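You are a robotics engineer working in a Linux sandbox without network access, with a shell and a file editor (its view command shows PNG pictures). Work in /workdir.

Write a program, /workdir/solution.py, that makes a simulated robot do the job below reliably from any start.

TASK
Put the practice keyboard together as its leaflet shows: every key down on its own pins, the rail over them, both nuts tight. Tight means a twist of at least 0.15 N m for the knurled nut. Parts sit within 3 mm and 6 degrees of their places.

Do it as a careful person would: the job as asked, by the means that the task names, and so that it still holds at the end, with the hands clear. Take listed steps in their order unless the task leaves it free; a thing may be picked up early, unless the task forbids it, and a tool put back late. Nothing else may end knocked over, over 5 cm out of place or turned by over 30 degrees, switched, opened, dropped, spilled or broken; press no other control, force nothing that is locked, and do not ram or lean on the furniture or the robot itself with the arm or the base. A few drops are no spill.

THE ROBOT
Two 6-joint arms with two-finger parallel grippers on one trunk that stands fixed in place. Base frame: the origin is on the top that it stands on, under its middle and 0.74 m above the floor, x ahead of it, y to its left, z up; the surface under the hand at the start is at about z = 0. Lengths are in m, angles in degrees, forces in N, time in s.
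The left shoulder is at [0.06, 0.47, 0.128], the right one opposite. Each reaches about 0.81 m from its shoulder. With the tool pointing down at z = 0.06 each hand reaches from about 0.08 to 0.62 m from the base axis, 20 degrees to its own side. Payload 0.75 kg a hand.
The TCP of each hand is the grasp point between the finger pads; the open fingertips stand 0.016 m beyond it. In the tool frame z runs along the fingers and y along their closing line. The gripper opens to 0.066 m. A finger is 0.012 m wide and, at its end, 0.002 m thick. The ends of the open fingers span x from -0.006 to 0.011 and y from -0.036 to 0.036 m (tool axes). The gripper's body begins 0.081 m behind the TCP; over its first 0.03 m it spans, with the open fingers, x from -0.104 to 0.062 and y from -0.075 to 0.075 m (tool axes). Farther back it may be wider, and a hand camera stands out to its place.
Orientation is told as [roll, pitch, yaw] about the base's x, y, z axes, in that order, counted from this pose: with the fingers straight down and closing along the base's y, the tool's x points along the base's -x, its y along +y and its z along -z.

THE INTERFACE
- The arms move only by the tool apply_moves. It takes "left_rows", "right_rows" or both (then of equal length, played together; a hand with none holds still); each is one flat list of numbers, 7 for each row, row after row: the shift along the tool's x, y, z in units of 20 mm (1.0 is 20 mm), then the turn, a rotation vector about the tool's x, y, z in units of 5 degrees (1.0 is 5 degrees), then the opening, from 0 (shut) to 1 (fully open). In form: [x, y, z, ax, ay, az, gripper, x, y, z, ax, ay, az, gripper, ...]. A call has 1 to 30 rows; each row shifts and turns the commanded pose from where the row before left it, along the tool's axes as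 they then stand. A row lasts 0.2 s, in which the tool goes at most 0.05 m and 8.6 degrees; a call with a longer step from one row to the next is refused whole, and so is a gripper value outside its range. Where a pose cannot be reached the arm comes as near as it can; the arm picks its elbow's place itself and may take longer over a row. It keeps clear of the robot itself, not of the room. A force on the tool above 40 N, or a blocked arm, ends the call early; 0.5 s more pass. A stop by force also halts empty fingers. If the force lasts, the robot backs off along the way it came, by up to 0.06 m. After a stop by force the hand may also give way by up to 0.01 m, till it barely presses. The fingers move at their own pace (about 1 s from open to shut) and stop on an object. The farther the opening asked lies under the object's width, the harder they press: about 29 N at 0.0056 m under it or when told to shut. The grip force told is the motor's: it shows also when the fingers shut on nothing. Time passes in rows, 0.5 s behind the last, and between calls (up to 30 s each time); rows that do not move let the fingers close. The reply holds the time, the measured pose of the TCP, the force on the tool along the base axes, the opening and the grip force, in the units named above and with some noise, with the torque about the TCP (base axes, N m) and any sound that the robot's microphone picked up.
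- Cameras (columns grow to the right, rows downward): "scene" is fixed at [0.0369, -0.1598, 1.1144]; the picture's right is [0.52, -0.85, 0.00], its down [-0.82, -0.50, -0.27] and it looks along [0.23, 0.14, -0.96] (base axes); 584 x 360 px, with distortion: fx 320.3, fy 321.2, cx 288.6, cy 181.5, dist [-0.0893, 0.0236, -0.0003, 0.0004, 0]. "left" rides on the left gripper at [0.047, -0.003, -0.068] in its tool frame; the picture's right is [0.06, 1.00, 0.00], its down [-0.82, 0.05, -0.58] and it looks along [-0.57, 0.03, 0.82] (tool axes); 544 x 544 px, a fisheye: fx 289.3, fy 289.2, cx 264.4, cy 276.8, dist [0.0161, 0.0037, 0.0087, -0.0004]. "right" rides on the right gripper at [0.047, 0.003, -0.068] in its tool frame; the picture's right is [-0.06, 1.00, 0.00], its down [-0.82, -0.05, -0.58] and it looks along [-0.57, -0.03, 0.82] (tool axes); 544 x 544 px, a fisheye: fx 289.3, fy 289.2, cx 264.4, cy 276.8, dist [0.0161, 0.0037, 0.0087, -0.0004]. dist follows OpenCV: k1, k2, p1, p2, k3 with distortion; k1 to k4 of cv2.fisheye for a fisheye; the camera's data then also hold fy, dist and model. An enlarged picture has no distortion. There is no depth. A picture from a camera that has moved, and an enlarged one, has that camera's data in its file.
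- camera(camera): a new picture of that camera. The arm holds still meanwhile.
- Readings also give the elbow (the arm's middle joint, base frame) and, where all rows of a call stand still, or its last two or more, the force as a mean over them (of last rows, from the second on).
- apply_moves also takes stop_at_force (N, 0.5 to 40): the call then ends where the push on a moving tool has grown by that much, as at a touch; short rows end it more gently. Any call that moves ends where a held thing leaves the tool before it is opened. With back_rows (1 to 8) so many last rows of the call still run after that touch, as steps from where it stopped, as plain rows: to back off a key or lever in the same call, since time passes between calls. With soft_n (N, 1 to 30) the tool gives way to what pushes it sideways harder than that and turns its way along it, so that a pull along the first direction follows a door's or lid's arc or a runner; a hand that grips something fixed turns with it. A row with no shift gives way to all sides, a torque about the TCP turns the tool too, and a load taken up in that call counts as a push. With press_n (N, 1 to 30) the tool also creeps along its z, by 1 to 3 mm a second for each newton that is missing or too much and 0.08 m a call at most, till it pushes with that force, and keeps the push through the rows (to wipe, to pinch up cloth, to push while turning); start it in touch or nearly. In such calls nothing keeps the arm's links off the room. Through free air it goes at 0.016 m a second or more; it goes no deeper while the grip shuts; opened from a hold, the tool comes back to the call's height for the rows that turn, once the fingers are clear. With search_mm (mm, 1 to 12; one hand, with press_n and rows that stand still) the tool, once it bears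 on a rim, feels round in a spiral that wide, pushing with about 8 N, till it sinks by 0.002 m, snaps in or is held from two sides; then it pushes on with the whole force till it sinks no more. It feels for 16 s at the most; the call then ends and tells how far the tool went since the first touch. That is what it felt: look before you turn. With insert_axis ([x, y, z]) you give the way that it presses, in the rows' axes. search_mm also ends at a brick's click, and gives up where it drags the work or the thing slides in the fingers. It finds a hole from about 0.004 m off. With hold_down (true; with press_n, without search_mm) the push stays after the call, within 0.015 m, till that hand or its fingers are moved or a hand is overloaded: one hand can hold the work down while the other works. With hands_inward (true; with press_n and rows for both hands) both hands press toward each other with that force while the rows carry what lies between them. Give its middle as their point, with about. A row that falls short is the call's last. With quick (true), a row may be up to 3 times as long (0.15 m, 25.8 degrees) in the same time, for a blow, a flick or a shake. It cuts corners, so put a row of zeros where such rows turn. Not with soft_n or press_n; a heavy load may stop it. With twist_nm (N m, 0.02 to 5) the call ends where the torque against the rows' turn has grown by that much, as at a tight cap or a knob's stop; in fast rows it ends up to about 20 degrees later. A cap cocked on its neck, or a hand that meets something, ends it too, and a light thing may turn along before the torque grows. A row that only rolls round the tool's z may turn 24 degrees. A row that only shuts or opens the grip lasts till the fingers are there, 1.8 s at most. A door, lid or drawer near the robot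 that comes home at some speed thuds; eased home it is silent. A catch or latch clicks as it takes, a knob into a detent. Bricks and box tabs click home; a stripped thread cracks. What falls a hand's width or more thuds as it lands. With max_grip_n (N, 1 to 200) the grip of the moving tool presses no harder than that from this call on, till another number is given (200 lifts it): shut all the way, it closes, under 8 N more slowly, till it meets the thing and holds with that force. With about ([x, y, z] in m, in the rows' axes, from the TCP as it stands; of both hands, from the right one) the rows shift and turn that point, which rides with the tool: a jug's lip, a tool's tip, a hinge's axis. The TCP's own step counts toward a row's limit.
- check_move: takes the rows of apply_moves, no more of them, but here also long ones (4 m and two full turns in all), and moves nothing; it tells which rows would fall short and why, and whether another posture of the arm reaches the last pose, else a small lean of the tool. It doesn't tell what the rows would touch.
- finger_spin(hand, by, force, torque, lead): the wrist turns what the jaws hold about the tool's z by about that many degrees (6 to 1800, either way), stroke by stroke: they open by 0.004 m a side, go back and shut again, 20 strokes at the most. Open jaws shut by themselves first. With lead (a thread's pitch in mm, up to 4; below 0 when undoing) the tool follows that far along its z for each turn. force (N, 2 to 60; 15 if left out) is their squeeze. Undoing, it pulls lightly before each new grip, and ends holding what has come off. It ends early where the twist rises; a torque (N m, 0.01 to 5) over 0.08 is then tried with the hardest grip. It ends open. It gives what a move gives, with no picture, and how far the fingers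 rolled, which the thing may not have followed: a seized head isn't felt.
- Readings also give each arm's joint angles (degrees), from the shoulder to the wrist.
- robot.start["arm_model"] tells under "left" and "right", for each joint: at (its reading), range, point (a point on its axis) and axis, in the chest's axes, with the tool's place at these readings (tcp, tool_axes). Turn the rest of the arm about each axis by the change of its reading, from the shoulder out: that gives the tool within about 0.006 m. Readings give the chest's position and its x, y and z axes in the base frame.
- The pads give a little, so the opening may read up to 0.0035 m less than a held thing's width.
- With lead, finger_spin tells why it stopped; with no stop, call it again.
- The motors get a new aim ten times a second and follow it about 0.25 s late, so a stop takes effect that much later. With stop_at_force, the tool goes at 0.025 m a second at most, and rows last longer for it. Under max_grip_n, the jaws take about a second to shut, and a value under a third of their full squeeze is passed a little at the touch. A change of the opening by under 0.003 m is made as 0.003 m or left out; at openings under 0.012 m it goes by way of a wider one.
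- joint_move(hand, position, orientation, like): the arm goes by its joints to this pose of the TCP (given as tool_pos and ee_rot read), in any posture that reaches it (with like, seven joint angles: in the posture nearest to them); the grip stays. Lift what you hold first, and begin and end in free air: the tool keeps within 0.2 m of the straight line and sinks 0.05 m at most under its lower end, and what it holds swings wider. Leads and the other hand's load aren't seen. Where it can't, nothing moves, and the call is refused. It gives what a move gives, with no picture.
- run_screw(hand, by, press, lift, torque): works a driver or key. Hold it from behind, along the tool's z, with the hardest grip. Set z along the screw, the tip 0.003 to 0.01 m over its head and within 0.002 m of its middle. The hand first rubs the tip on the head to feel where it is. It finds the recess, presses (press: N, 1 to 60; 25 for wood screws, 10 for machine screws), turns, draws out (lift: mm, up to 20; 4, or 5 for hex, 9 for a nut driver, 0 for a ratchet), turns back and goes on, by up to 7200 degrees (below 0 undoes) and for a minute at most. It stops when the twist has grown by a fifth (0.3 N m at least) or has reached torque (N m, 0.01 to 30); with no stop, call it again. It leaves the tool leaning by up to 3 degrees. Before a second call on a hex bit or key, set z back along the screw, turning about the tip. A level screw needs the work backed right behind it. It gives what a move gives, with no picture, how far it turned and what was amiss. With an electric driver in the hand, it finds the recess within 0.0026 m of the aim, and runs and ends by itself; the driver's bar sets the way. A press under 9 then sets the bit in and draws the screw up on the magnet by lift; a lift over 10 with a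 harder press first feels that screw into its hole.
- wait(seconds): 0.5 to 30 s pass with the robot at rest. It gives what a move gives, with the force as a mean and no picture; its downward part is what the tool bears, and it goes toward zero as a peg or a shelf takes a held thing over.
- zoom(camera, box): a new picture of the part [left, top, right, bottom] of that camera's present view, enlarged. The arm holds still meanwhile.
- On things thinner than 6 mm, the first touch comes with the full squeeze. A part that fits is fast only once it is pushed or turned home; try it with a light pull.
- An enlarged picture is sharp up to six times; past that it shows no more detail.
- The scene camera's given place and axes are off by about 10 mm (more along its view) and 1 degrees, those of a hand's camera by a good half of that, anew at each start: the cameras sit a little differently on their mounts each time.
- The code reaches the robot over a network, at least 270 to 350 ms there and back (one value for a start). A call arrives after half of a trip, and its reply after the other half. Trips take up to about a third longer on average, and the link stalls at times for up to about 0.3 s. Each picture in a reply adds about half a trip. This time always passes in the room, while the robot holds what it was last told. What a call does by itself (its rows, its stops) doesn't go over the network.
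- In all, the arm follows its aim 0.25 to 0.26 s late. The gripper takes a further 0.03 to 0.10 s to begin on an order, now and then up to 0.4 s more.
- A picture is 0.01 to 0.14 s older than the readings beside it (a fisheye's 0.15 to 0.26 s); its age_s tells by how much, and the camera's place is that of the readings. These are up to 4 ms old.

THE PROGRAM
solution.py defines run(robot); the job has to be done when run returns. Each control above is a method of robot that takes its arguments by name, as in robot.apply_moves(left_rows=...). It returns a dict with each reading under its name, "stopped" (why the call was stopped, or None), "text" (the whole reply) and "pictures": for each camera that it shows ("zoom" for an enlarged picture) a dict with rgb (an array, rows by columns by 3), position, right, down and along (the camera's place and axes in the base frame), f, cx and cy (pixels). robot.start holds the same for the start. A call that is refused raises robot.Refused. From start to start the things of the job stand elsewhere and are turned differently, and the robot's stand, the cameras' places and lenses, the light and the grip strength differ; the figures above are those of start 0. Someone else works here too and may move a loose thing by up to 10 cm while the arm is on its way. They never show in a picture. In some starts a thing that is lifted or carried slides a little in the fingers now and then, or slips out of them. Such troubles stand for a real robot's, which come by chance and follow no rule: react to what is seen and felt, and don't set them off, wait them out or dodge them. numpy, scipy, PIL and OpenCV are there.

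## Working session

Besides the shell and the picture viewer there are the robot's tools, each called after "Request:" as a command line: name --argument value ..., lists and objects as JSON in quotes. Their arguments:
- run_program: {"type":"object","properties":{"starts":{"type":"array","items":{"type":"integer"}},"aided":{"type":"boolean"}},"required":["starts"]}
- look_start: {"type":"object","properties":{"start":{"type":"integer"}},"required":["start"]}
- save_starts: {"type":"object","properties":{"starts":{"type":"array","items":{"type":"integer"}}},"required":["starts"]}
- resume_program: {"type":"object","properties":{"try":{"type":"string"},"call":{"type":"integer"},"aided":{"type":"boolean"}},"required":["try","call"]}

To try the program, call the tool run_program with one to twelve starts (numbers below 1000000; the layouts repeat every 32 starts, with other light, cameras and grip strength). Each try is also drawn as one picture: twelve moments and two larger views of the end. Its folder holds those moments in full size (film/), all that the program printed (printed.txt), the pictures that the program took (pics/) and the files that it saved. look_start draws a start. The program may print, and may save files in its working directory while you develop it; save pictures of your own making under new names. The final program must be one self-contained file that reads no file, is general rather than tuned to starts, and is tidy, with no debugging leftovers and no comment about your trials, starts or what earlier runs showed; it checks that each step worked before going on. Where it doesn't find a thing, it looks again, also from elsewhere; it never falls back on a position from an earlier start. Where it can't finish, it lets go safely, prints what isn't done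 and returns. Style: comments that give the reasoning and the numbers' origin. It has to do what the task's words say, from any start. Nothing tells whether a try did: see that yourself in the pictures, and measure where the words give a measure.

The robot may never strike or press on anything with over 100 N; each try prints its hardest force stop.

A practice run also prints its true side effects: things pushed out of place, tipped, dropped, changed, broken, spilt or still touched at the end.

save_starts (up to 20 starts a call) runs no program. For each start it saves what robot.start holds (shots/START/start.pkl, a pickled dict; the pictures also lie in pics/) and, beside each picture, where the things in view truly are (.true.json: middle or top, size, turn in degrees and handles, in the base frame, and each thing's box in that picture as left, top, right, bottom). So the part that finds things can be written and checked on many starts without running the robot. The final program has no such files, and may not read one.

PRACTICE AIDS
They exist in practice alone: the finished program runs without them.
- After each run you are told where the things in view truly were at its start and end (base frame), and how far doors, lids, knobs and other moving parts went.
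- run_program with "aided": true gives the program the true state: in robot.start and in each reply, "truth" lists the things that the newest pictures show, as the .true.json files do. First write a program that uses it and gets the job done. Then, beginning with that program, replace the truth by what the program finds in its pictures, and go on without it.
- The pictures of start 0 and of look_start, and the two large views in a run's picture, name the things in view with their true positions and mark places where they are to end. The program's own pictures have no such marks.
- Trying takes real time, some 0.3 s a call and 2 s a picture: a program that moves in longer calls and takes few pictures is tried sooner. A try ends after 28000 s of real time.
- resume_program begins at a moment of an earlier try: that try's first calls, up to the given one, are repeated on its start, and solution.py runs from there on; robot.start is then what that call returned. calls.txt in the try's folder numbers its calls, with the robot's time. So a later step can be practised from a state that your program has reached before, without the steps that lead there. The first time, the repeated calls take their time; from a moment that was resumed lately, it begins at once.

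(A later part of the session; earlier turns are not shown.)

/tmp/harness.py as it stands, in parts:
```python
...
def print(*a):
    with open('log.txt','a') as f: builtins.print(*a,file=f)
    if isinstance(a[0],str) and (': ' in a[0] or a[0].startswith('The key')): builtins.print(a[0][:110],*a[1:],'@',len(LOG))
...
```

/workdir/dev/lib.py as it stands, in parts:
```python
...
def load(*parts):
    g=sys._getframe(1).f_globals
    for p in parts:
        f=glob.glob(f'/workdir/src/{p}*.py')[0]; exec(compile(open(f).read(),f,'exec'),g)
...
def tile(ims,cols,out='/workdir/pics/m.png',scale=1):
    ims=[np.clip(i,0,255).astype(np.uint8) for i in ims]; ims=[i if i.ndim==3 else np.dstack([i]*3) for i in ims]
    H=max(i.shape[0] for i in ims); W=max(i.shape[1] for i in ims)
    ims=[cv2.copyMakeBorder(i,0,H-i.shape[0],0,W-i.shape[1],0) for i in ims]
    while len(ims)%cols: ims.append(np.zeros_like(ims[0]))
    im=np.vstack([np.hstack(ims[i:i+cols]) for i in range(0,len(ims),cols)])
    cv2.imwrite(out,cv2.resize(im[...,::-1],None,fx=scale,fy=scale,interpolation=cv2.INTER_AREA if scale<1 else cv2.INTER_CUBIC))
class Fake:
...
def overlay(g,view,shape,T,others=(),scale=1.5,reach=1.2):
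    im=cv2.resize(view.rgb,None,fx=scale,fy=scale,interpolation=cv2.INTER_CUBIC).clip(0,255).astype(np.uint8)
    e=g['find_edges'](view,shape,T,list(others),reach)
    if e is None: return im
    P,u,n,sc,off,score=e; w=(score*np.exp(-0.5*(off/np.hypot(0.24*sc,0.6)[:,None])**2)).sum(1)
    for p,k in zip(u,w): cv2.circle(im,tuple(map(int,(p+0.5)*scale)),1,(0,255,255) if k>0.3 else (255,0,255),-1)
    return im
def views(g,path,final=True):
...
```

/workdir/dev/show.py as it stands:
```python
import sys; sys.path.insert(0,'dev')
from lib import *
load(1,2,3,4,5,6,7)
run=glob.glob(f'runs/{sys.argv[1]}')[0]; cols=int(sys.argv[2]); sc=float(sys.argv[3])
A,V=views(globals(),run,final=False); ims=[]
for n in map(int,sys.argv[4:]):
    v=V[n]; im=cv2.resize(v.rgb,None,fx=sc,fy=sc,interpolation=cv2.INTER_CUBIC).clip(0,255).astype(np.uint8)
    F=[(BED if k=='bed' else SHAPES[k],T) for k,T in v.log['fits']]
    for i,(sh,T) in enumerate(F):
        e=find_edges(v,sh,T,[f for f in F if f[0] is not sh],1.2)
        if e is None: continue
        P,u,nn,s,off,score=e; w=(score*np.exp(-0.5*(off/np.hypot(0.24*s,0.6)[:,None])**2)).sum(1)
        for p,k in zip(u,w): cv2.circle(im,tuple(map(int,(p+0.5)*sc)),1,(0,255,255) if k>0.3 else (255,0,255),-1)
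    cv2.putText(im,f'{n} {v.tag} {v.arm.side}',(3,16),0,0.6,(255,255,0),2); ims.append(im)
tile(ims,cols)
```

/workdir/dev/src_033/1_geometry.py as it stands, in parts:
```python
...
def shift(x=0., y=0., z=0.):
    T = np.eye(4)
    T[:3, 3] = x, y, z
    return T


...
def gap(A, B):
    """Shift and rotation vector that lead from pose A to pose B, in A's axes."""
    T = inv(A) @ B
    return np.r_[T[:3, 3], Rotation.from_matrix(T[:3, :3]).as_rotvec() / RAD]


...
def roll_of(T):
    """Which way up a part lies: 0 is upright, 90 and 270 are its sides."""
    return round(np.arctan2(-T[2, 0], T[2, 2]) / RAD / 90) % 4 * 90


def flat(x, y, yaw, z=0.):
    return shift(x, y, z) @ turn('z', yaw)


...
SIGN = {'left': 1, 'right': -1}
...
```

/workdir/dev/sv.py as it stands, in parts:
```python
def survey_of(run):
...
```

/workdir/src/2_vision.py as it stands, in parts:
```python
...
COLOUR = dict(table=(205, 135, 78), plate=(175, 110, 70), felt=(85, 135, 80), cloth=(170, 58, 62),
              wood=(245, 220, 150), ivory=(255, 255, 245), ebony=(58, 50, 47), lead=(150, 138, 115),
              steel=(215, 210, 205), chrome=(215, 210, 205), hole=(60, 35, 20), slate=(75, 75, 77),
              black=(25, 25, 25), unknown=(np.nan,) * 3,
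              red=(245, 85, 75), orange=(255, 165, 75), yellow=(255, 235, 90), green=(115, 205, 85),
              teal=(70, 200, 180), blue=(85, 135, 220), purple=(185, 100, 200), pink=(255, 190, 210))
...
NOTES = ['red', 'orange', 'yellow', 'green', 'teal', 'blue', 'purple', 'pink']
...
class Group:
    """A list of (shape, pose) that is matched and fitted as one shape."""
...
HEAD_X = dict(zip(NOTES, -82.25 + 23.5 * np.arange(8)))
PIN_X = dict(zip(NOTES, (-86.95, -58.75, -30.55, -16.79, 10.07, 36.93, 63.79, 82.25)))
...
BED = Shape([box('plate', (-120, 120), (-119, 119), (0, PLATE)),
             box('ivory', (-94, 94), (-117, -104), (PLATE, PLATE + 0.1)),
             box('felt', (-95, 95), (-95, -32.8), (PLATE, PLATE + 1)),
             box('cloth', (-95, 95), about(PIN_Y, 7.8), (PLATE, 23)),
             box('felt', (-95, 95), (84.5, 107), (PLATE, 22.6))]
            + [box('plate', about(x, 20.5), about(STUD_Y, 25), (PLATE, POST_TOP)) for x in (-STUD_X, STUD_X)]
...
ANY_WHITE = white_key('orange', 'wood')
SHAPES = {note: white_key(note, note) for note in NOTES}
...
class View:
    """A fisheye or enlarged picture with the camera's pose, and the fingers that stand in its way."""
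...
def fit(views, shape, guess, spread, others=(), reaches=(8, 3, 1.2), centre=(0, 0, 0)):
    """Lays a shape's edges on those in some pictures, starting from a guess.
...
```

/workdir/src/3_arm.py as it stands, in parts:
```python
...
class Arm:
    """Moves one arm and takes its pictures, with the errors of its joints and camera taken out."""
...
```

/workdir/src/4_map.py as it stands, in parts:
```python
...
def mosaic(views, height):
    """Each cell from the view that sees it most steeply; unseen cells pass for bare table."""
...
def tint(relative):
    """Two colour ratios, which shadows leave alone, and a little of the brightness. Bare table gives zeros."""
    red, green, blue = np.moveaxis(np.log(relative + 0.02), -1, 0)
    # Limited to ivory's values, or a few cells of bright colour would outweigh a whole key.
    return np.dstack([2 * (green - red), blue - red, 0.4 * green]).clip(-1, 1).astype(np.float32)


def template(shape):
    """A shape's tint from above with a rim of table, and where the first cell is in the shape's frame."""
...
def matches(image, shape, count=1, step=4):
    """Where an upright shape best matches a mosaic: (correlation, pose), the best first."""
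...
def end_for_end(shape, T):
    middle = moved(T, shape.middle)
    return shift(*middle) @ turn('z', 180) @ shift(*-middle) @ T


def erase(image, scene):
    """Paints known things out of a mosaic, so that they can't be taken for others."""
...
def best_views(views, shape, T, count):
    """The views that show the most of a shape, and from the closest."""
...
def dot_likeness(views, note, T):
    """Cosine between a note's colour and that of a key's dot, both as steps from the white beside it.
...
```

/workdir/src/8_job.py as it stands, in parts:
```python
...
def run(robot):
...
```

```bash
cd /workdir; cat dev/sv.py; cat > dev/q7.py <<'E'
import sys; sys.path.insert(0,'dev')
from lib import *
import builtins
load(1,2,3,4,5,6,7,8)
exec(open('dev/sv.py').read())
err=lambda p:''
st,S,sv,truth=survey_of(sys.argv[1])
image=mosaic(sv,14); scene=[(BED,S['bed'])]; erase(image,scene); shape=ANY_WHITE
g=matches(image,shape,12,4); g+=[(m,end_for_end(shape,T)) for m,T in g]; ims=[]
for match,T in g:
    near=best_views(sv,shape,T,2)
    T,quality,*_=fit(near,shape,T,(6,8,1.5,.5,.5,3),scene,(10,5,2.5,1.2))
    k,U=min(truth,key=lambda t:norm((t[1]-T)[:2,3])); 
    if norm((U-T)[:2,3])>25 or k not in NOTES: continue
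    Q=[];D=[]
    for kind in NOTES:
        U2,q,*_=fit(near[:1],SHAPES[kind],T,(3,3,1.5,.5,.5,1.5),scene,(6,2.5,1.2)); Q.append(q); D.append(dot_likeness(near,kind,U2))
    print(k,'%.2f %.2f'%(match,quality),gap(U,T)[[0,1,5]],[v.n for v in near],np.array(Q),np.array(D))
    if k in('red','orange','pink') and abs(gap(U,T)[5])<30: ims+=[overlay(globals(),v,SHAPES[k],U,scene,1) for v in near]
tile(ims,4,scale=0.75)
E
python3 dev/q7.py runs/035_start308
```

```text
def survey_of(run):
    S=pickle.load(open(run+'/states.pkl','rb'))[0]
    st=int(run.split('start')[1]); log=pickle.load(open(run+'/log.pkl','rb'))[:S['n']+1]
    if not S['n'] or log[0]['tag']: raise ValueError
    A={s:Arm(Fake(st),s) for s in ('left','right')}
    for a,(e,*_) in zip(A.values(),S['arms']): a.errors=e
    sv=[]
    for l in log[:S['n']-18]:
        l['pic']['rgb']=cv2.imdecode(l['jpg'],1)[...,::-1]; A[l['side']].width=l['width']; A[l['side']].q=l['q']; sv.append(View(l['pic'],A[l['side']],l['q']))
    truth=[]
    for l in log:
        for k in l['truth'] or []:
            n,T=true_pose(globals(),k)
            if n in SHAPES and not any(n==m and np.linalg.norm((T-U)[:2,3])<5 for m,U in truth): truth.append((n,T))
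    return st,S,sv,truthTraceback (most recent call last):
  File "/workdir/dev/q7.py", line 18, in <module>
    print(k,'%.2f %.2f'%(match,quality),gap(U,T)[[0,1,5]],[v.n for v in near],np.array(Q),np.array(D))
                                                           ^^^
AttributeError: 'View' object has no attribute 'n'
```

View /workdir/pics/m.png

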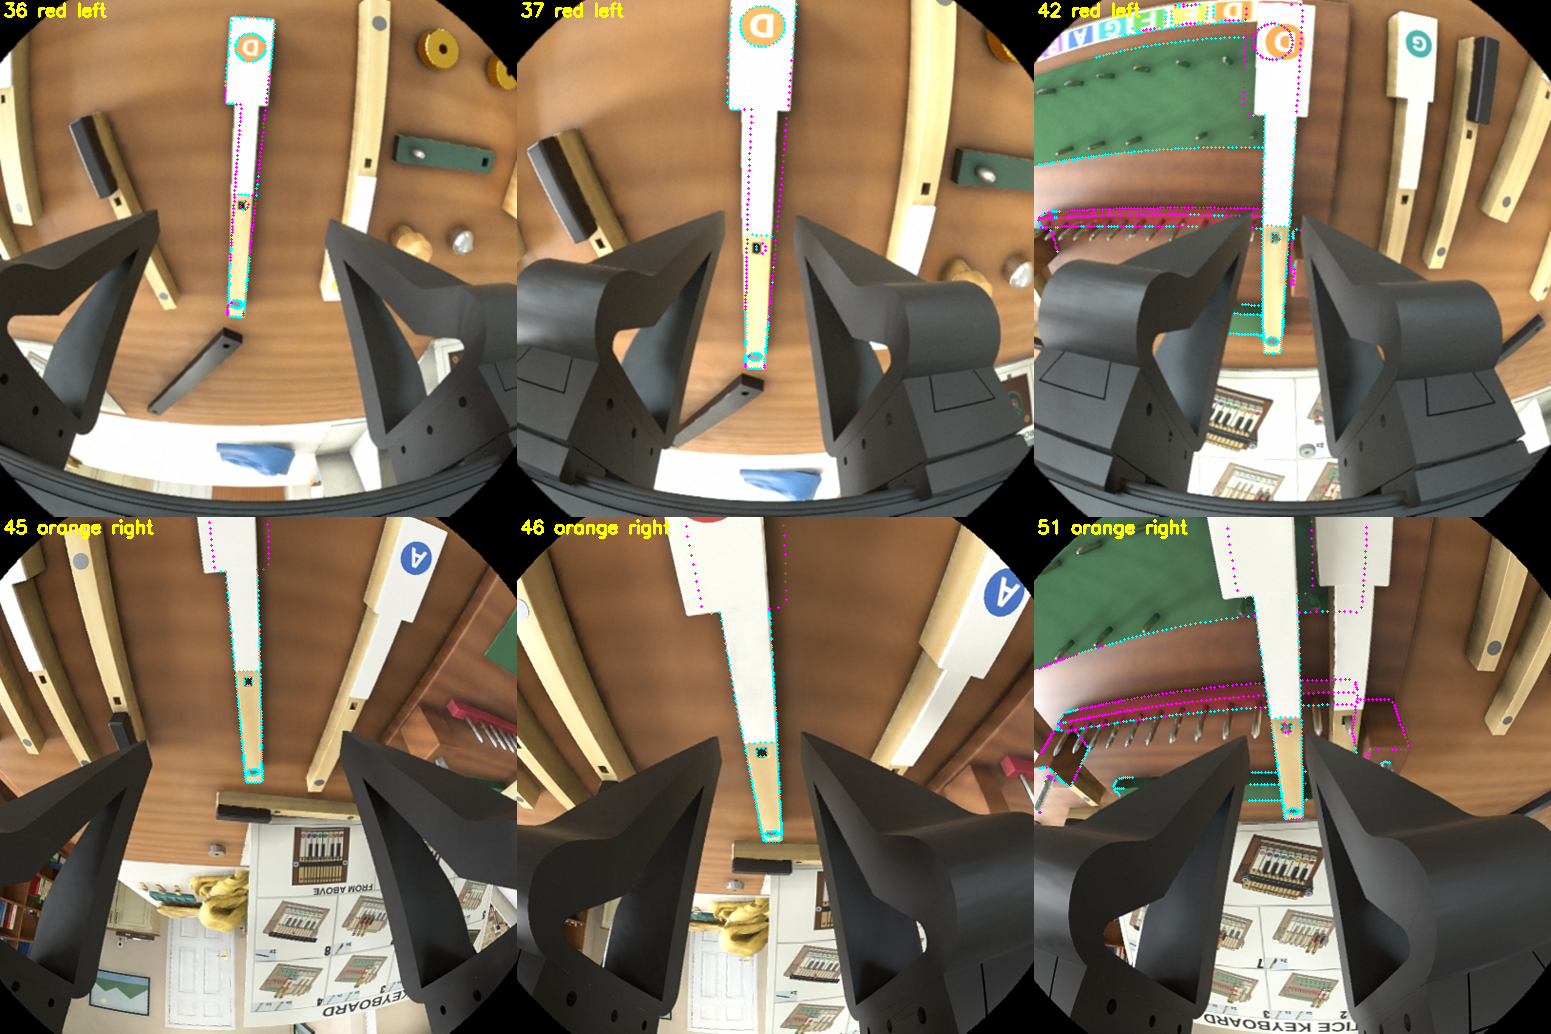

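```bash
cd /workdir; sed -i 's/\[v.n for v in near\]/[sv.index(v) for v in near]/' dev/q7.py; python3 dev/q7.py runs/035_start308
```

```text
yellow 0.89 0.45 [-1.43  1.97 -0.93] [1, 0] [0.49 0.38 0.66 0.47 0.35 0.46 0.62 0.34] [ 0.53  0.81  0.88  0.66 -0.24 -0.55 -0.35  0.12]
orange 0.88 0.54 [ 0.16 -1.49  0.8 ] [4, 3] [0.45 0.41 0.43 0.41 0.39 0.39 0.32 0.51] [ 0.53  0.82  0.91  0.6  -0.26 -0.56 -0.12  0.39]
blue 0.87 0.58 [-0.27  2.31 -0.2 ] [16, 15] [0.5  0.74 0.65 0.49 0.76 0.94 0.63 0.49] [-0.3  -0.51 -0.55  0.08  0.77  0.96  0.48 -0.06]
teal 0.86 0.74 [ 0.69 -0.86  1.18] [7, 6] [0.62 0.74 0.68 0.56 0.86 0.65 0.59 0.37] [-0.65 -0.52 -0.39  0.37  0.95  0.8  -0.14 -0.59]
purple 0.85 0.45 [-1.54  2.64 -1.15] [13, 14] [0.42 0.55 0.8  0.36 0.44 0.55 0.91 0.48] [ 0.29 -0.11 -0.38 -0.28  0.13  0.58  0.92  0.63]
red 0.81 0.54 [1.92 2.53 2.12] [13, 14] [0.42 0.54 0.36 0.35 0.48 0.37 0.35 0.46] [ 0.94  0.86  0.63  0.18 -0.5  -0.38  0.4   0.83]
green 0.79 0.54 [-0.02  3.88  0.67] [13, 14] [0.85 0.73 0.6  0.97 0.58 0.67 0.56 0.38] [ 0.    0.41  0.7   0.93  0.59 -0.   -0.36 -0.2 ]
pink 0.72 0.26 [-2.08 -0.38  3.01] [4, 5] [0.42 0.24 0.23 0.41 0.28 0.24 0.21 0.68] [ 0.25  0.03 -0.07 -0.11 -0.08  0.14  0.36  0.34]
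yellow 0.89 0.37 [   0.68  -10.28 -179.56] [1, 0] [0.46 0.36 0.41 0.42 0.32 0.34 0.36 0.4 ] [-0.02  0.18 -0.48 -0.02  0.26  0.44  0.69  0.24]
orange 0.88 0.23 [   4.15  -14.01 -176.12] [3, 4] [0.34 0.23 0.14 0.34 0.21 0.19 0.12 0.36] [-0.13 -0.11 -0.18 -0.01  0.49  0.71  0.66  0.22]
blue 0.87 0.28 [  2.18 -10.6  178.61] [16, 17] [0.45 0.34 0.46 0.45 0.43 0.34 0.51 0.38] [ 0.53 -0.3  -0.52 -0.28  0.64  0.87  0.65  0.26]
teal 0.86 0.29 [   2.32  -13.53 -176.09] [7, 8] [0.56 0.32 0.26 0.49 0.37 0.32 0.24 0.37] [-0.04 -0.23 -0.33  0.19  0.67  0.85  0.52  0.12]
purple 0.85 0.32 [  2.52 -10.01 178.46] [13, 12] [0.52 0.4  0.57 0.52 0.5  0.37 0.57 0.29] [-0.46 -0.29 -0.43 -0.29  0.65  0.83  0.67  0.35]
red 0.81 0.30 [   2.47  -10.75 -176.34] [13, 14] [0.41 0.32 0.25 0.36 0.33 0.29 0.28 0.41] [ 0.27  0.26  0.04 -0.04  0.19  0.39  0.56  0.33]
green 0.79 0.28 [ -0.2   -8.59 177.68] [13, 14] [0.53 0.27 0.57 0.53 0.23 0.36 0.58 0.3 ] [ 0.1  -0.12 -0.27  0.14  0.38  0.69  0.75  0.44]
pink 0.72 0.25 [ -1.61 -13.32 179.38] [4, 5] [0.19 0.26 0.4  0.18 0.22 0.29 0.4  0.59] [ 0.34  0.51  0.5   0.4  -0.16 -0.31 -0.17  0.1 ]
```

View /workdir/pics/m.png

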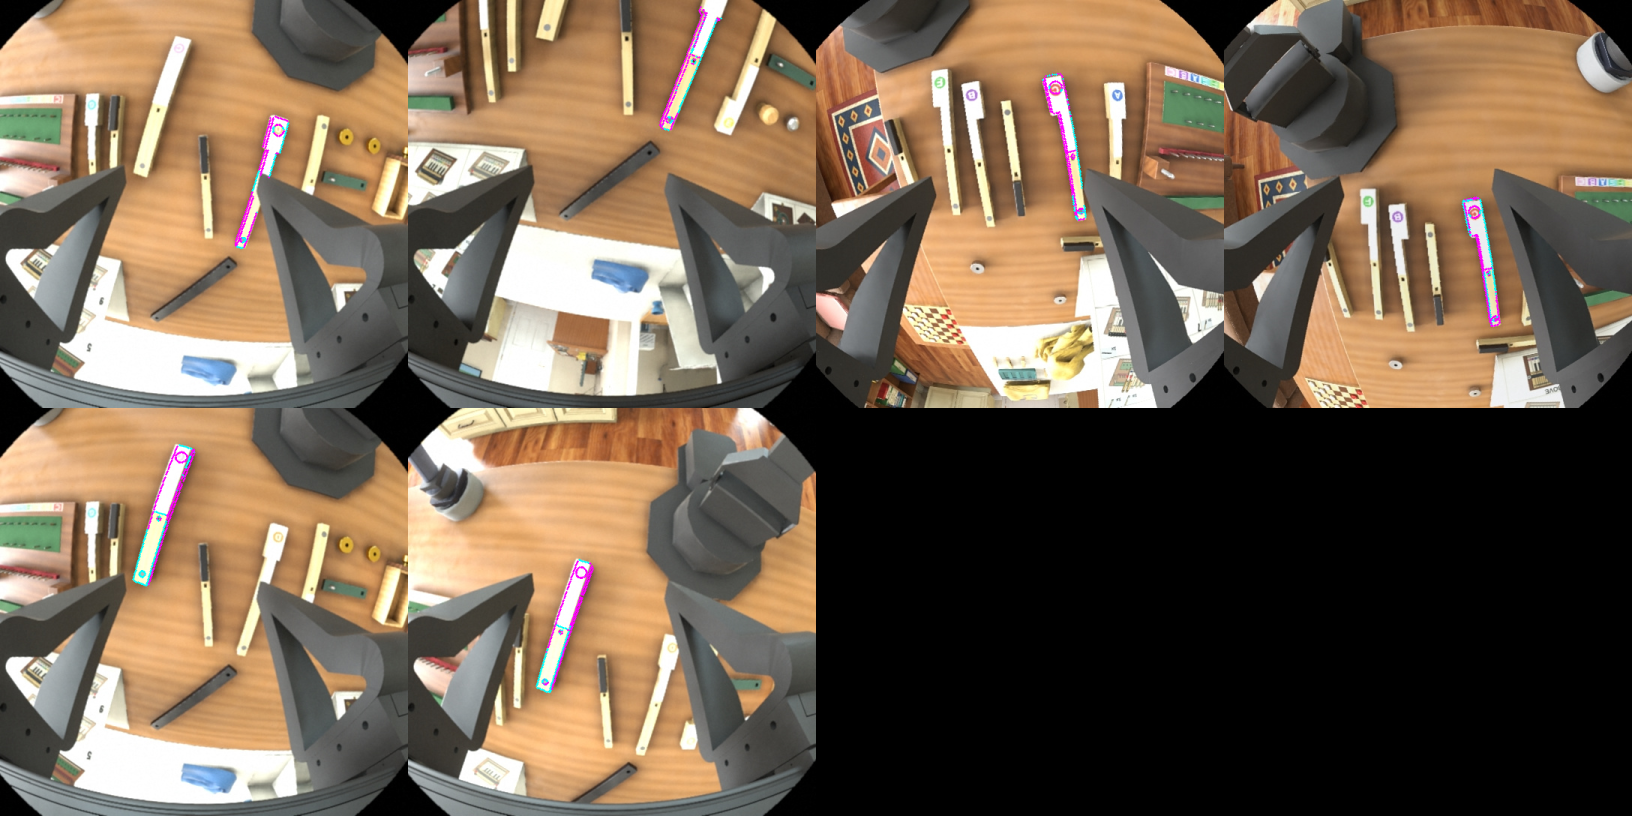

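```bash
cd /workdir; cat > dev/q8.py <<'E'
import sys; sys.path.insert(0,'dev')
from lib import *
import re
from multiprocessing import Pool
load(1,2,3,4,5,6,7)
A={s:Arm(Fake(0),s) for s in SIGN}
def mk(l):
    a=A[l['side']]; a.errors=l['errors']; a.width=l['width']; p=dict(l['pic'],rgb=cv2.imdecode(l['jpg'],1)[...,::-1]); return View(p,a,l['q'])
def one(run):
    L=open(run+'/log.txt').read().split('\n'); out=[]
    log=sum((pickle.load(open(f,'rb')) for f in sorted(glob.glob(run+'/log*.pkl'))),[]); S=pickle.load(open(run+'/states.pkl','rb'))
    last=-9
    for l in L:
        if m:=re.match(r'  sight (\d+) ([\d.]+)',l):
            n=int(m[1]); e=log[n]; kind,T=e['fits'][0]; second=n==last+1; last=n
            if kind not in NOTES: continue
            st=[s for s in S if s['n']<=n][-1]; v=mk(e); sc=[(BED,st['bed'])]+[(SHAPES[k],p) for k,p,s in st['parts'] if p is not None and k!=kind]; R=[]
            for k in NOTES:
                r=[]
                for dx in (0,HEAD_X[kind]-PIN_X[kind]-HEAD_X[k]+PIN_X[k]):
                    U,q,_,c=fit([v],SHAPES[k],T@shift(dx),(2,1,1,.4,.4,1.5),sc,(5,2.5,1.2)); r.append([q,c,dot_likeness([v],k,U)])
                R.append(r)
            out.append(dict(run=run[5:],n=n,kind=kind,q=float(m[2]),second=second,roll=roll_of(T),R=np.array(R)))
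    return out
if __name__=='__main__':
    runs=sorted(glob.glob('runs/03[1245]*'))
    with Pool(2) as p: pickle.dump(sum(p.map(one,runs,1),[]),open('dev/ident.pkl','wb'))
E
(OMP_NUM_THREADS=1 python3 dev/q8.py > /tmp/q8.out 2>&1 &); awk '/^rail/{f=1} f' runs/035_start307/log.txt | grep -v anchor | head -70 | cut -c1-200; grep -n "  bed" runs/035_start307/log.txt | awk -F'[' '{print $0}' | grep -E "', '" | head -20 | cut -c1-150
```

```text
rail left 0/90/20/0 goal t 1216.3
  sight 161 0.93 [-3.23  4.47  4.77  0.27 -0.23 -0.19] 
  sight 162 0.92 [ 0.78 -0.04  0.5  -0.34  0.01  0.16] 
  down 0.7 0.3 -1.5
  width 20.7 22
  held 163 0.97 1 [-0.53  0.22  0.75  1.28  0.06  0.05]
    TEXT t: 1306.9 | left_tool_pos: [0.3013, -0.0566, 0.1202] | left_ee_rot: [-8.1, 10.4, 68.1] | left_force: [-0.5, 0.0, 0.0] | left_ft_torque: [0.03, -0.07, 0.0] | left_opening: 0.0 | left_grasp_for
rail: stopped in row 9 (left hand): the held thing left the tool; the commanded pose is now the measured one
  bed 164 ['0.03', '0.11', '0.04'] [-4.63  9.8  -1.02 -0.    0.12 -8.24]
rail: the bed is not to be made out
  found rail [222.77 -16.54  15.22] -64 270 tilt 59 err 15
FREE rail right 270 88/90/10/-12 14.0 True
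  sight 191 0.47 [ 1.01 -2.35 -1.55 -0.05  7.78  0.29] 
  sight 192 0.39 [ 0.63 -0.01 -0.68  0.65  1.66  0.06] 
  down 1.2 -0.1 1.2
  width 0.0 12
rail: the fingers closed to 0 mm
  bed 193 ['0.04', '0.11', '0.02'] [-4.23 10.7  -0.01 -0.18  0.12 -7.16]
rail: the bed is not to be made out
rail: it is not to be found
  found rail [225.11  -9.04  15.9 ] 116 90 tilt 70 err 14
FREE rail right 90 -85/90/0/0 14.0 True
  sight 238 0.62 [-0.07  0.49 -0.18 -0.04  0.52 -0.03] 
  sight 239 0.50 [ 1.12 -0.23 -2.71  0.01 -0.63  0.01] 
  down -0.0 -0.2 0.3
  width 0.0 16.9
rail: the fingers closed to 0 mm
  bed 240 ['0.03', '0.05', '0.02'] [ 0.94  0.23  0.21  0.01  0.01 -0.12]
rail: the bed is not to be made out
Stopped: too many tries. Not done: rail, nut, nut
385:  bed 164 ['0.03', '0.11', '0.04'] [-4.63  9.8  -1.02 -0.    0.12 -8.24]
400:  bed 193 ['0.04', '0.11', '0.02'] [-4.23 10.7  -0.01 -0.18  0.12 -7.16]
414:  bed 240 ['0.03', '0.05', '0.02'] [ 0.94  0.23  0.21  0.01  0.01 -0.12]
```

View /workdir/runs/035_start307/film.png

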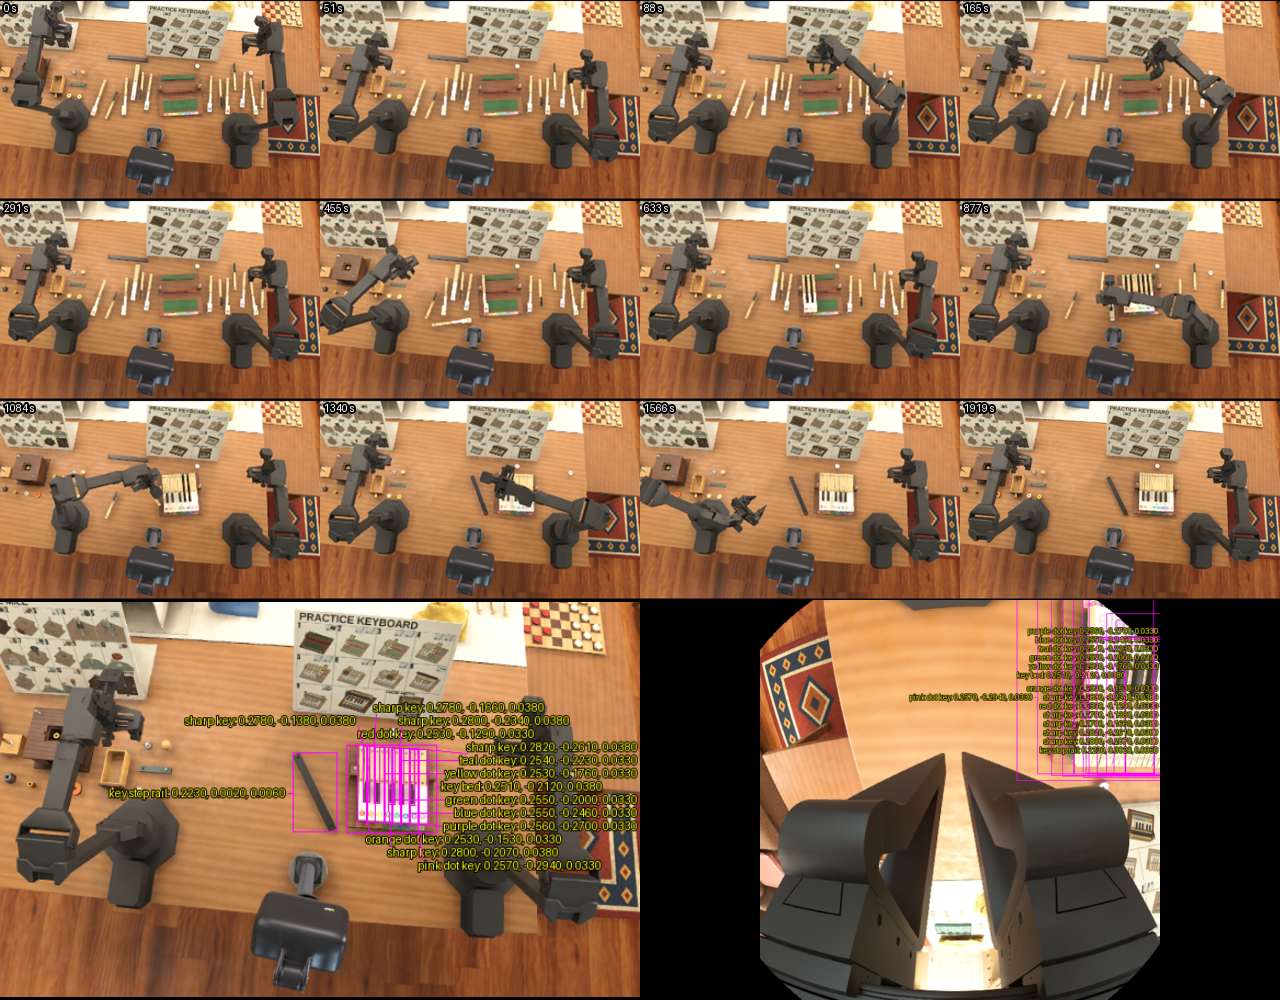

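```bash
cd /workdir; python3 - <<'E'
import pickle,glob,numpy as np
np.set_printoptions(precision=1,suppress=True,linewidth=200)
log=sum((pickle.load(open(f,'rb')) for f in sorted(glob.glob('runs/035_start307/log*.pkl'))),[])
for n in range(156,168):
    print(n,log[n]['t'],log[n]['side'],[(k['name'][:8],k['centre'],k['yaw'],k['tilt']) for k in log[n]['truth'] or [] if 'bed' in k['name'] or 'rail' in k['name']])
E
python3 dev/show.py 035_start307 3 0.9 160 161 163 164 165 166
```

```text
156 1239.9 right [('key bed', [0.241, -0.123, 0.038], -82.0, 0), ('key stop', [0.433, 0.191, 0.006], -91.0, 0)]
157 1249.7 right [('key bed', [0.241, -0.123, 0.038], -82.0, 0), ('key stop', [0.433, 0.191, 0.006], -91.0, 0)]
158 1253.1 right [('key bed', [0.241, -0.123, 0.038], -82.0, 0), ('key stop', [0.433, 0.191, 0.006], -91.0, 0)]
159 1264.7 right [('key bed', [0.241, -0.123, 0.038], -82.0, 0), ('key stop', [0.433, 0.191, 0.006], -91.0, 0)]
160 1271.3 right [('key bed', [0.241, -0.123, 0.038], -82.0, 0), ('key stop', [0.433, 0.191, 0.006], -91.0, 0)]
161 1286.0 left [('key bed', [0.241, -0.123, 0.038], -82.0, 0), ('key stop', [0.433, 0.191, 0.006], -91.0, 0)]
162 1289.1 left [('key bed', [0.241, -0.123, 0.038], -82.0, 0), ('key stop', [0.433, 0.191, 0.006], -91.0, 0)]
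163 1295.4 left [('key bed', [0.241, -0.123, 0.038], -82.0, 0), ('key stop', [0.433, 0.191, 0.045], -92.0, 1)]
164 1331.3 right [('key bed', [0.251, -0.212, 0.038], -89.0, 0), ('key stop', [0.228, -0.009, 0.006], 25.0, 180)]
165 1348.4 right [('key bed', [0.251, -0.212, 0.038], -89.0, 0), ('key stop', [0.228, -0.009, 0.006], 25.0, 180)]
166 1366.1 right [('key bed', [0.251, -0.212, 0.038], -89.0, 0), ('key stop', [0.228, -0.009, 0.006], 25.0, 180)]
167 1382.0 left [('key bed', [0.251, -0.212, 0.038], -89.0, 0), ('key stop', [0.228, -0.009, 0.006], 25.0, 180)]
```

View /workdir/pics/m.png

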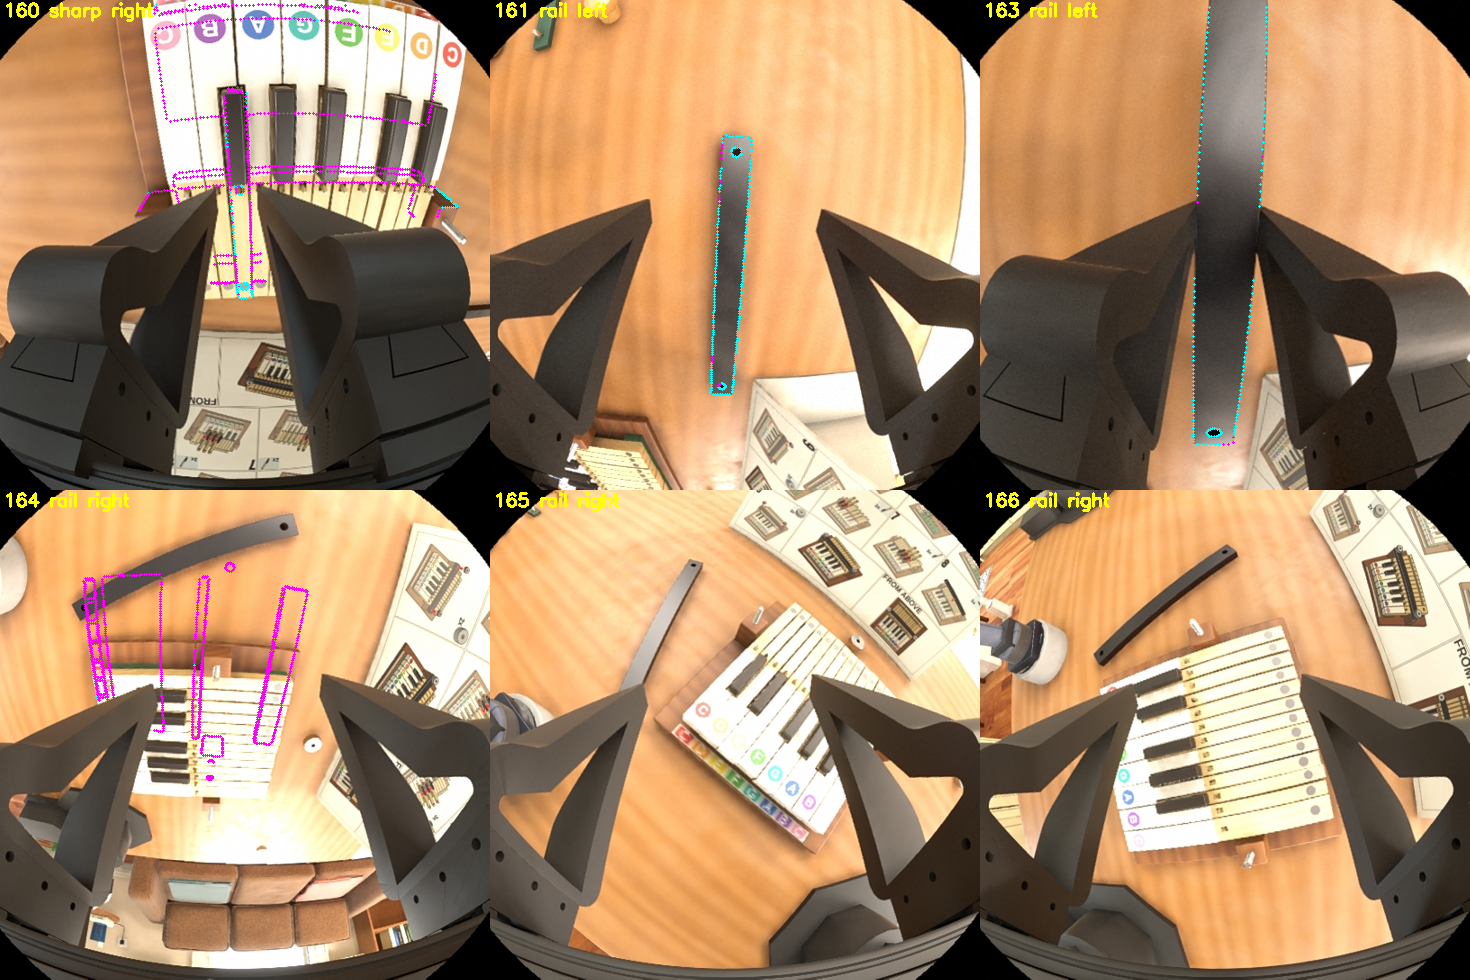

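```bash
cd /workdir; cat dev/n1.py; python3 dev/n1.py 035_start307 163 165 | cut -c1-220 | head -40; grep -A1 TEXT runs/035_start307/log.txt | tail -3 | cut -c1-600; ls runs/035_start307/film; cat /tmp/q8.out
```

```text
import sys; sys.path.insert(0,'dev')
from lib import *
load(1,2,3,4,5,6,7)
np.set_printoptions(precision=1,suppress=True,linewidth=200)
run=glob.glob(f'runs/{sys.argv[1]}')[0]; C=pickle.load(open(run+'/calls.pkl','rb')); lo,hi=int(sys.argv[2]),int(sys.argv[3])
for side,n,t,cmd,q,lag,F,M,w,o in C:
    if lo<=n<=hi:
        A=forward(side,cmd[-1].astype(float)); B=forward(side,q)
        print(n,t,len(cmd)-1,'at',moved(B,[0,0,12]),'cmd-at',moved(A,[0,0,12])-moved(B,[0,0,12]),'dq',cmd[-1]-q,'F',F,'w%.1f'%w)
print(q)
163 1291.9 7 at [434.  193.8   6.9] cmd-at [ 1.3 -1.1  3.3] dq [-0.1 -0.4 -0.   0.3 -0.1 -0.3] F [-0.2, -0.2, 2.3] w35.6
163 1293.3 1 at [433.6 194.3   5.1] cmd-at [ 1.7 -1.7  5.1] dq [-0.1 -0.6 -0.   0.2 -0.2 -0.2] F [-4.2, 4.3, 1.9] w20.7
163 1295.4 6 at [433.4 194.5  44.3] cmd-at [ 4.5 -3.9 21.2] dq [-0.  -2.1 -0.9  0.2  0.4  0. ] F [0.5, -0.6, -3.9] w20.7
164 1306.9 50 at [302.1 -59.2 108.5] cmd-at [-26.3 -55.8  10.2] dq [ -3.2   4.7  -8.7  -3.8  -3.4 -35.3] F [-0.5, 0.0, 0.0] w0.0
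164 1308.0 1 at [302.1 -59.2 108.5] cmd-at [-0. -0.  0.] dq [-0. -0.  0. -0. -0.  0.] F [-1.0, 0.5, 0.5] w0.0
164 1309.2 1 at [302.1 -59.2 108.5] cmd-at [-0. -0.  0.] dq [-0. -0.  0. -0. -0.  0.] F [0.6, -1.8, 0.8] w8.1
164 1310.8 4 at [302.2 -60.9 119.8] cmd-at [ 0.8 -0.4  3.3] dq [ 0.  -0.  -0.5  0.1  0.3  0. ] F [-2.7, 6.2, -2.6] w8.1
164 1321.1 32 at [272.7 469.6 189.7] cmd-at [1.8 1.1 7.3] dq [ 0.3 -0.5 -1.   0.   0.5  0.3] F [1.3, 0.0, -2.3] w8.1
164 1331.3 34 at [288.9 -46.9 188. ] cmd-at [-0.2  1.1  7.7] dq [ 0.2 -0.5 -0.6 -0.2  0.2  0.4] F [-4.7, -6.8, -2.6] w66.1
165 1348.4 65 at [ 120.7 -147.3  189.9] cmd-at [-0.2  4.   6.1] dq [-0.  -0.  -0.9 -0.4  0.  -0.1] F [2.8, -3.5, -1.1] w66.1
[  0.8 -26.4 121.1  -0.5  86.8  -2.8]
--
    TEXT t: 1306.9 | left_tool_pos: [0.3013, -0.0566, 0.1202] | left_ee_rot: [-8.1, 10.4, 68.1] | left_force: [-0.5, 0.0, 0.0] | left_ft_torque: [0.03, -0.07, 0.0] | left_opening: 0.0 | left_grasp_force: 25.8 | left_joint angles: [64.7, 38.8, 0.0, 53.0, 2.1, 75.1, 133.1] | left_elbow: [0.16, 0.2581, 0.3241] | right_tool_pos: [0.2871, -0.4715, 0.2018] | right_ee_rot: [-1.8, -1.8, 0.5] | right_force: [-1.1, 0.2, 0.9] | right_ft_tor [ 3.17 -4.67  8.71  3.82  3.37 35.33]
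rail: stopped in row 9 (left hand): the held thing left the tool; the commanded pose is now the measured one
00_0s.png
01_51s.png
02_88s.png
03_165s.png
04_291s.png
05_455s.png
06_633s.png
07_877s.png
08_1084s.png
09_1340s.png
10_1566s.png
11_1919s.png
```

```bash
cd /workdir; cat > dev/q9.py <<'E'
import sys; sys.path.insert(0,'dev')
from lib import *
load(1,2,3,4,5,6,7)
run='runs/035_start307'; A,V=views(globals(),run)
S=pickle.load(open(run+'/states.pkl','rb'))[-1]
shape=Group([(BED,np.eye(4))]+[(SHAPES[k],s) for k,p,s in S['parts'] if s is not None])
true=flat(251,-212,-89)
for ns in ([164],[165],[166],[164,165,166],[193],[194],[195],[193,194,195],list(range(167,191))):
  for h in (25,38):
    vs=[V[n] for n in ns]; t=time.time(); M=matches(mosaic(vs,h),shape,1); out=[]
    for m,T in M:
        v=best_views(vs,shape,T,1)
        U,q,*_=fit(v,shape,T,[12,12,1.5,.3,.3,3],[],(16,8,4,2,1.2))
        out.append(('%.2f'%m,gap(true,T)[[0,1,5]],'%.2f'%q,gap(true,U)[[0,1,5]]))
    print(ns[:3],h,out,'%.1fs'%(time.time()-t))
for n in (164,165,166): print(fit([V[n]],shape,true,[2.5,2.5,1.5,.3,.3,.6],[],(4,2,1.2))[1])
P,_=template(shape); tile([mosaic([V[164]],25)[60:330,150:450]*np.array(COLOUR['table']),mosaic(V[164:167],38)[60:330,150:450]*np.array(COLOUR['table']),128+127*tint(mosaic(V[164:167],38))[60:330,150:450],128+127*P],4,scale=1.3)
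E
OMP_NUM_THREADS=1 python3 dev/q9.py
```

```text
[164] 25 [('0.52', array([265.62,  65.8 , 177.  ]), '0.04', array([249.93,  68.34, 175.4 ]))] 4.2s
[164] 38 [('0.53', array([236.06,  73.24, 177.  ]), '0.04', array([248.98,  68.36, 175.36]))] 2.0s
[165] 25 [('0.54', array([-367.42,  107.91,  -43.  ]), '0.00', array([-369.21,  104.72,  -42.55]))] 3.4s
[165] 38 [('0.58', array([ 0.78, -5.08,  1.  ]), '0.49', array([ 0.72, -2.23,  0.35]))] 4.4s
[166] 25 [('0.61', array([-0.35, -5.4 ,  1.  ]), '0.45', array([ 0.04, -3.19,  0.27]))] 2.4s
[166] 38 [('0.66', array([-0.05, -3.46,  1.  ]), '0.45', array([ 0.02, -3.2 ,  0.28]))] 2.6s
[164, 165, 166] 25 [('0.75', array([ 1.62, -3.27,  1.  ]), '0.45', array([ 0.02, -3.2 ,  0.28]))] 3.3s
[164, 165, 166] 38 [('0.79', array([-0.01, -5.46,  1.  ]), '0.45', array([ 0.02, -3.21,  0.28]))] 2.6s
[193] 25 [('0.50', array([-175.57, -186.1 ,    5.  ]), '0.02', array([-176.8 , -184.47,    5.59]))] 1.7s
[193] 38 [('0.49', array([-175.07, -158.02,    5.  ]), '0.02', array([-175.66, -167.63,    2.8 ]))] 1.6s
[194] 25 [('0.57', array([54.87, -1.23, 17.  ]), '0.07', array([59.81,  2.13, 15.04]))] 2.3s
[194] 38 [('0.61', array([ 7.29, -0.85,  1.  ]), '0.46', array([ 1.71, -2.11,  0.29]))] 2.2s
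[195] 25 [('0.54', array([ 83.9 , 121.18, 101.  ]), '0.02', array([ 76.66, 114.91,  98.62]))] 2.7s
[195] 38 [('0.53', array([ 59.38, 118.81, -83.  ]), '0.03', array([ 55.57, 121.56, -86.81]))] 2.1s
[193, 194, 195] 25 [('0.55', array([ 83.76, 116.04, 105.  ]), '0.02', array([ 76.98, 115.64,  99.65]))] 4.3s
[193, 194, 195] 38 [('0.56', array([-191.56,  274.08, -119.  ]), '0.05', array([-182.78,  276.6 , -118.41]))] 4.3s
[167, 168, 169] 25 [('0.83', array([ 2.41, -2.27,  1.  ]), '0.51', array([ 0.46, -3.42,  0.18]))] 17.4s
[167, 168, 169] 38 [('0.86', array([ 0.41, -2.3 ,  1.  ]), '0.51', array([ 0.46, -3.42,  0.18]))] 15.4s
0.5236220472440944
0.49038872276804785
0.4494802494802495
```

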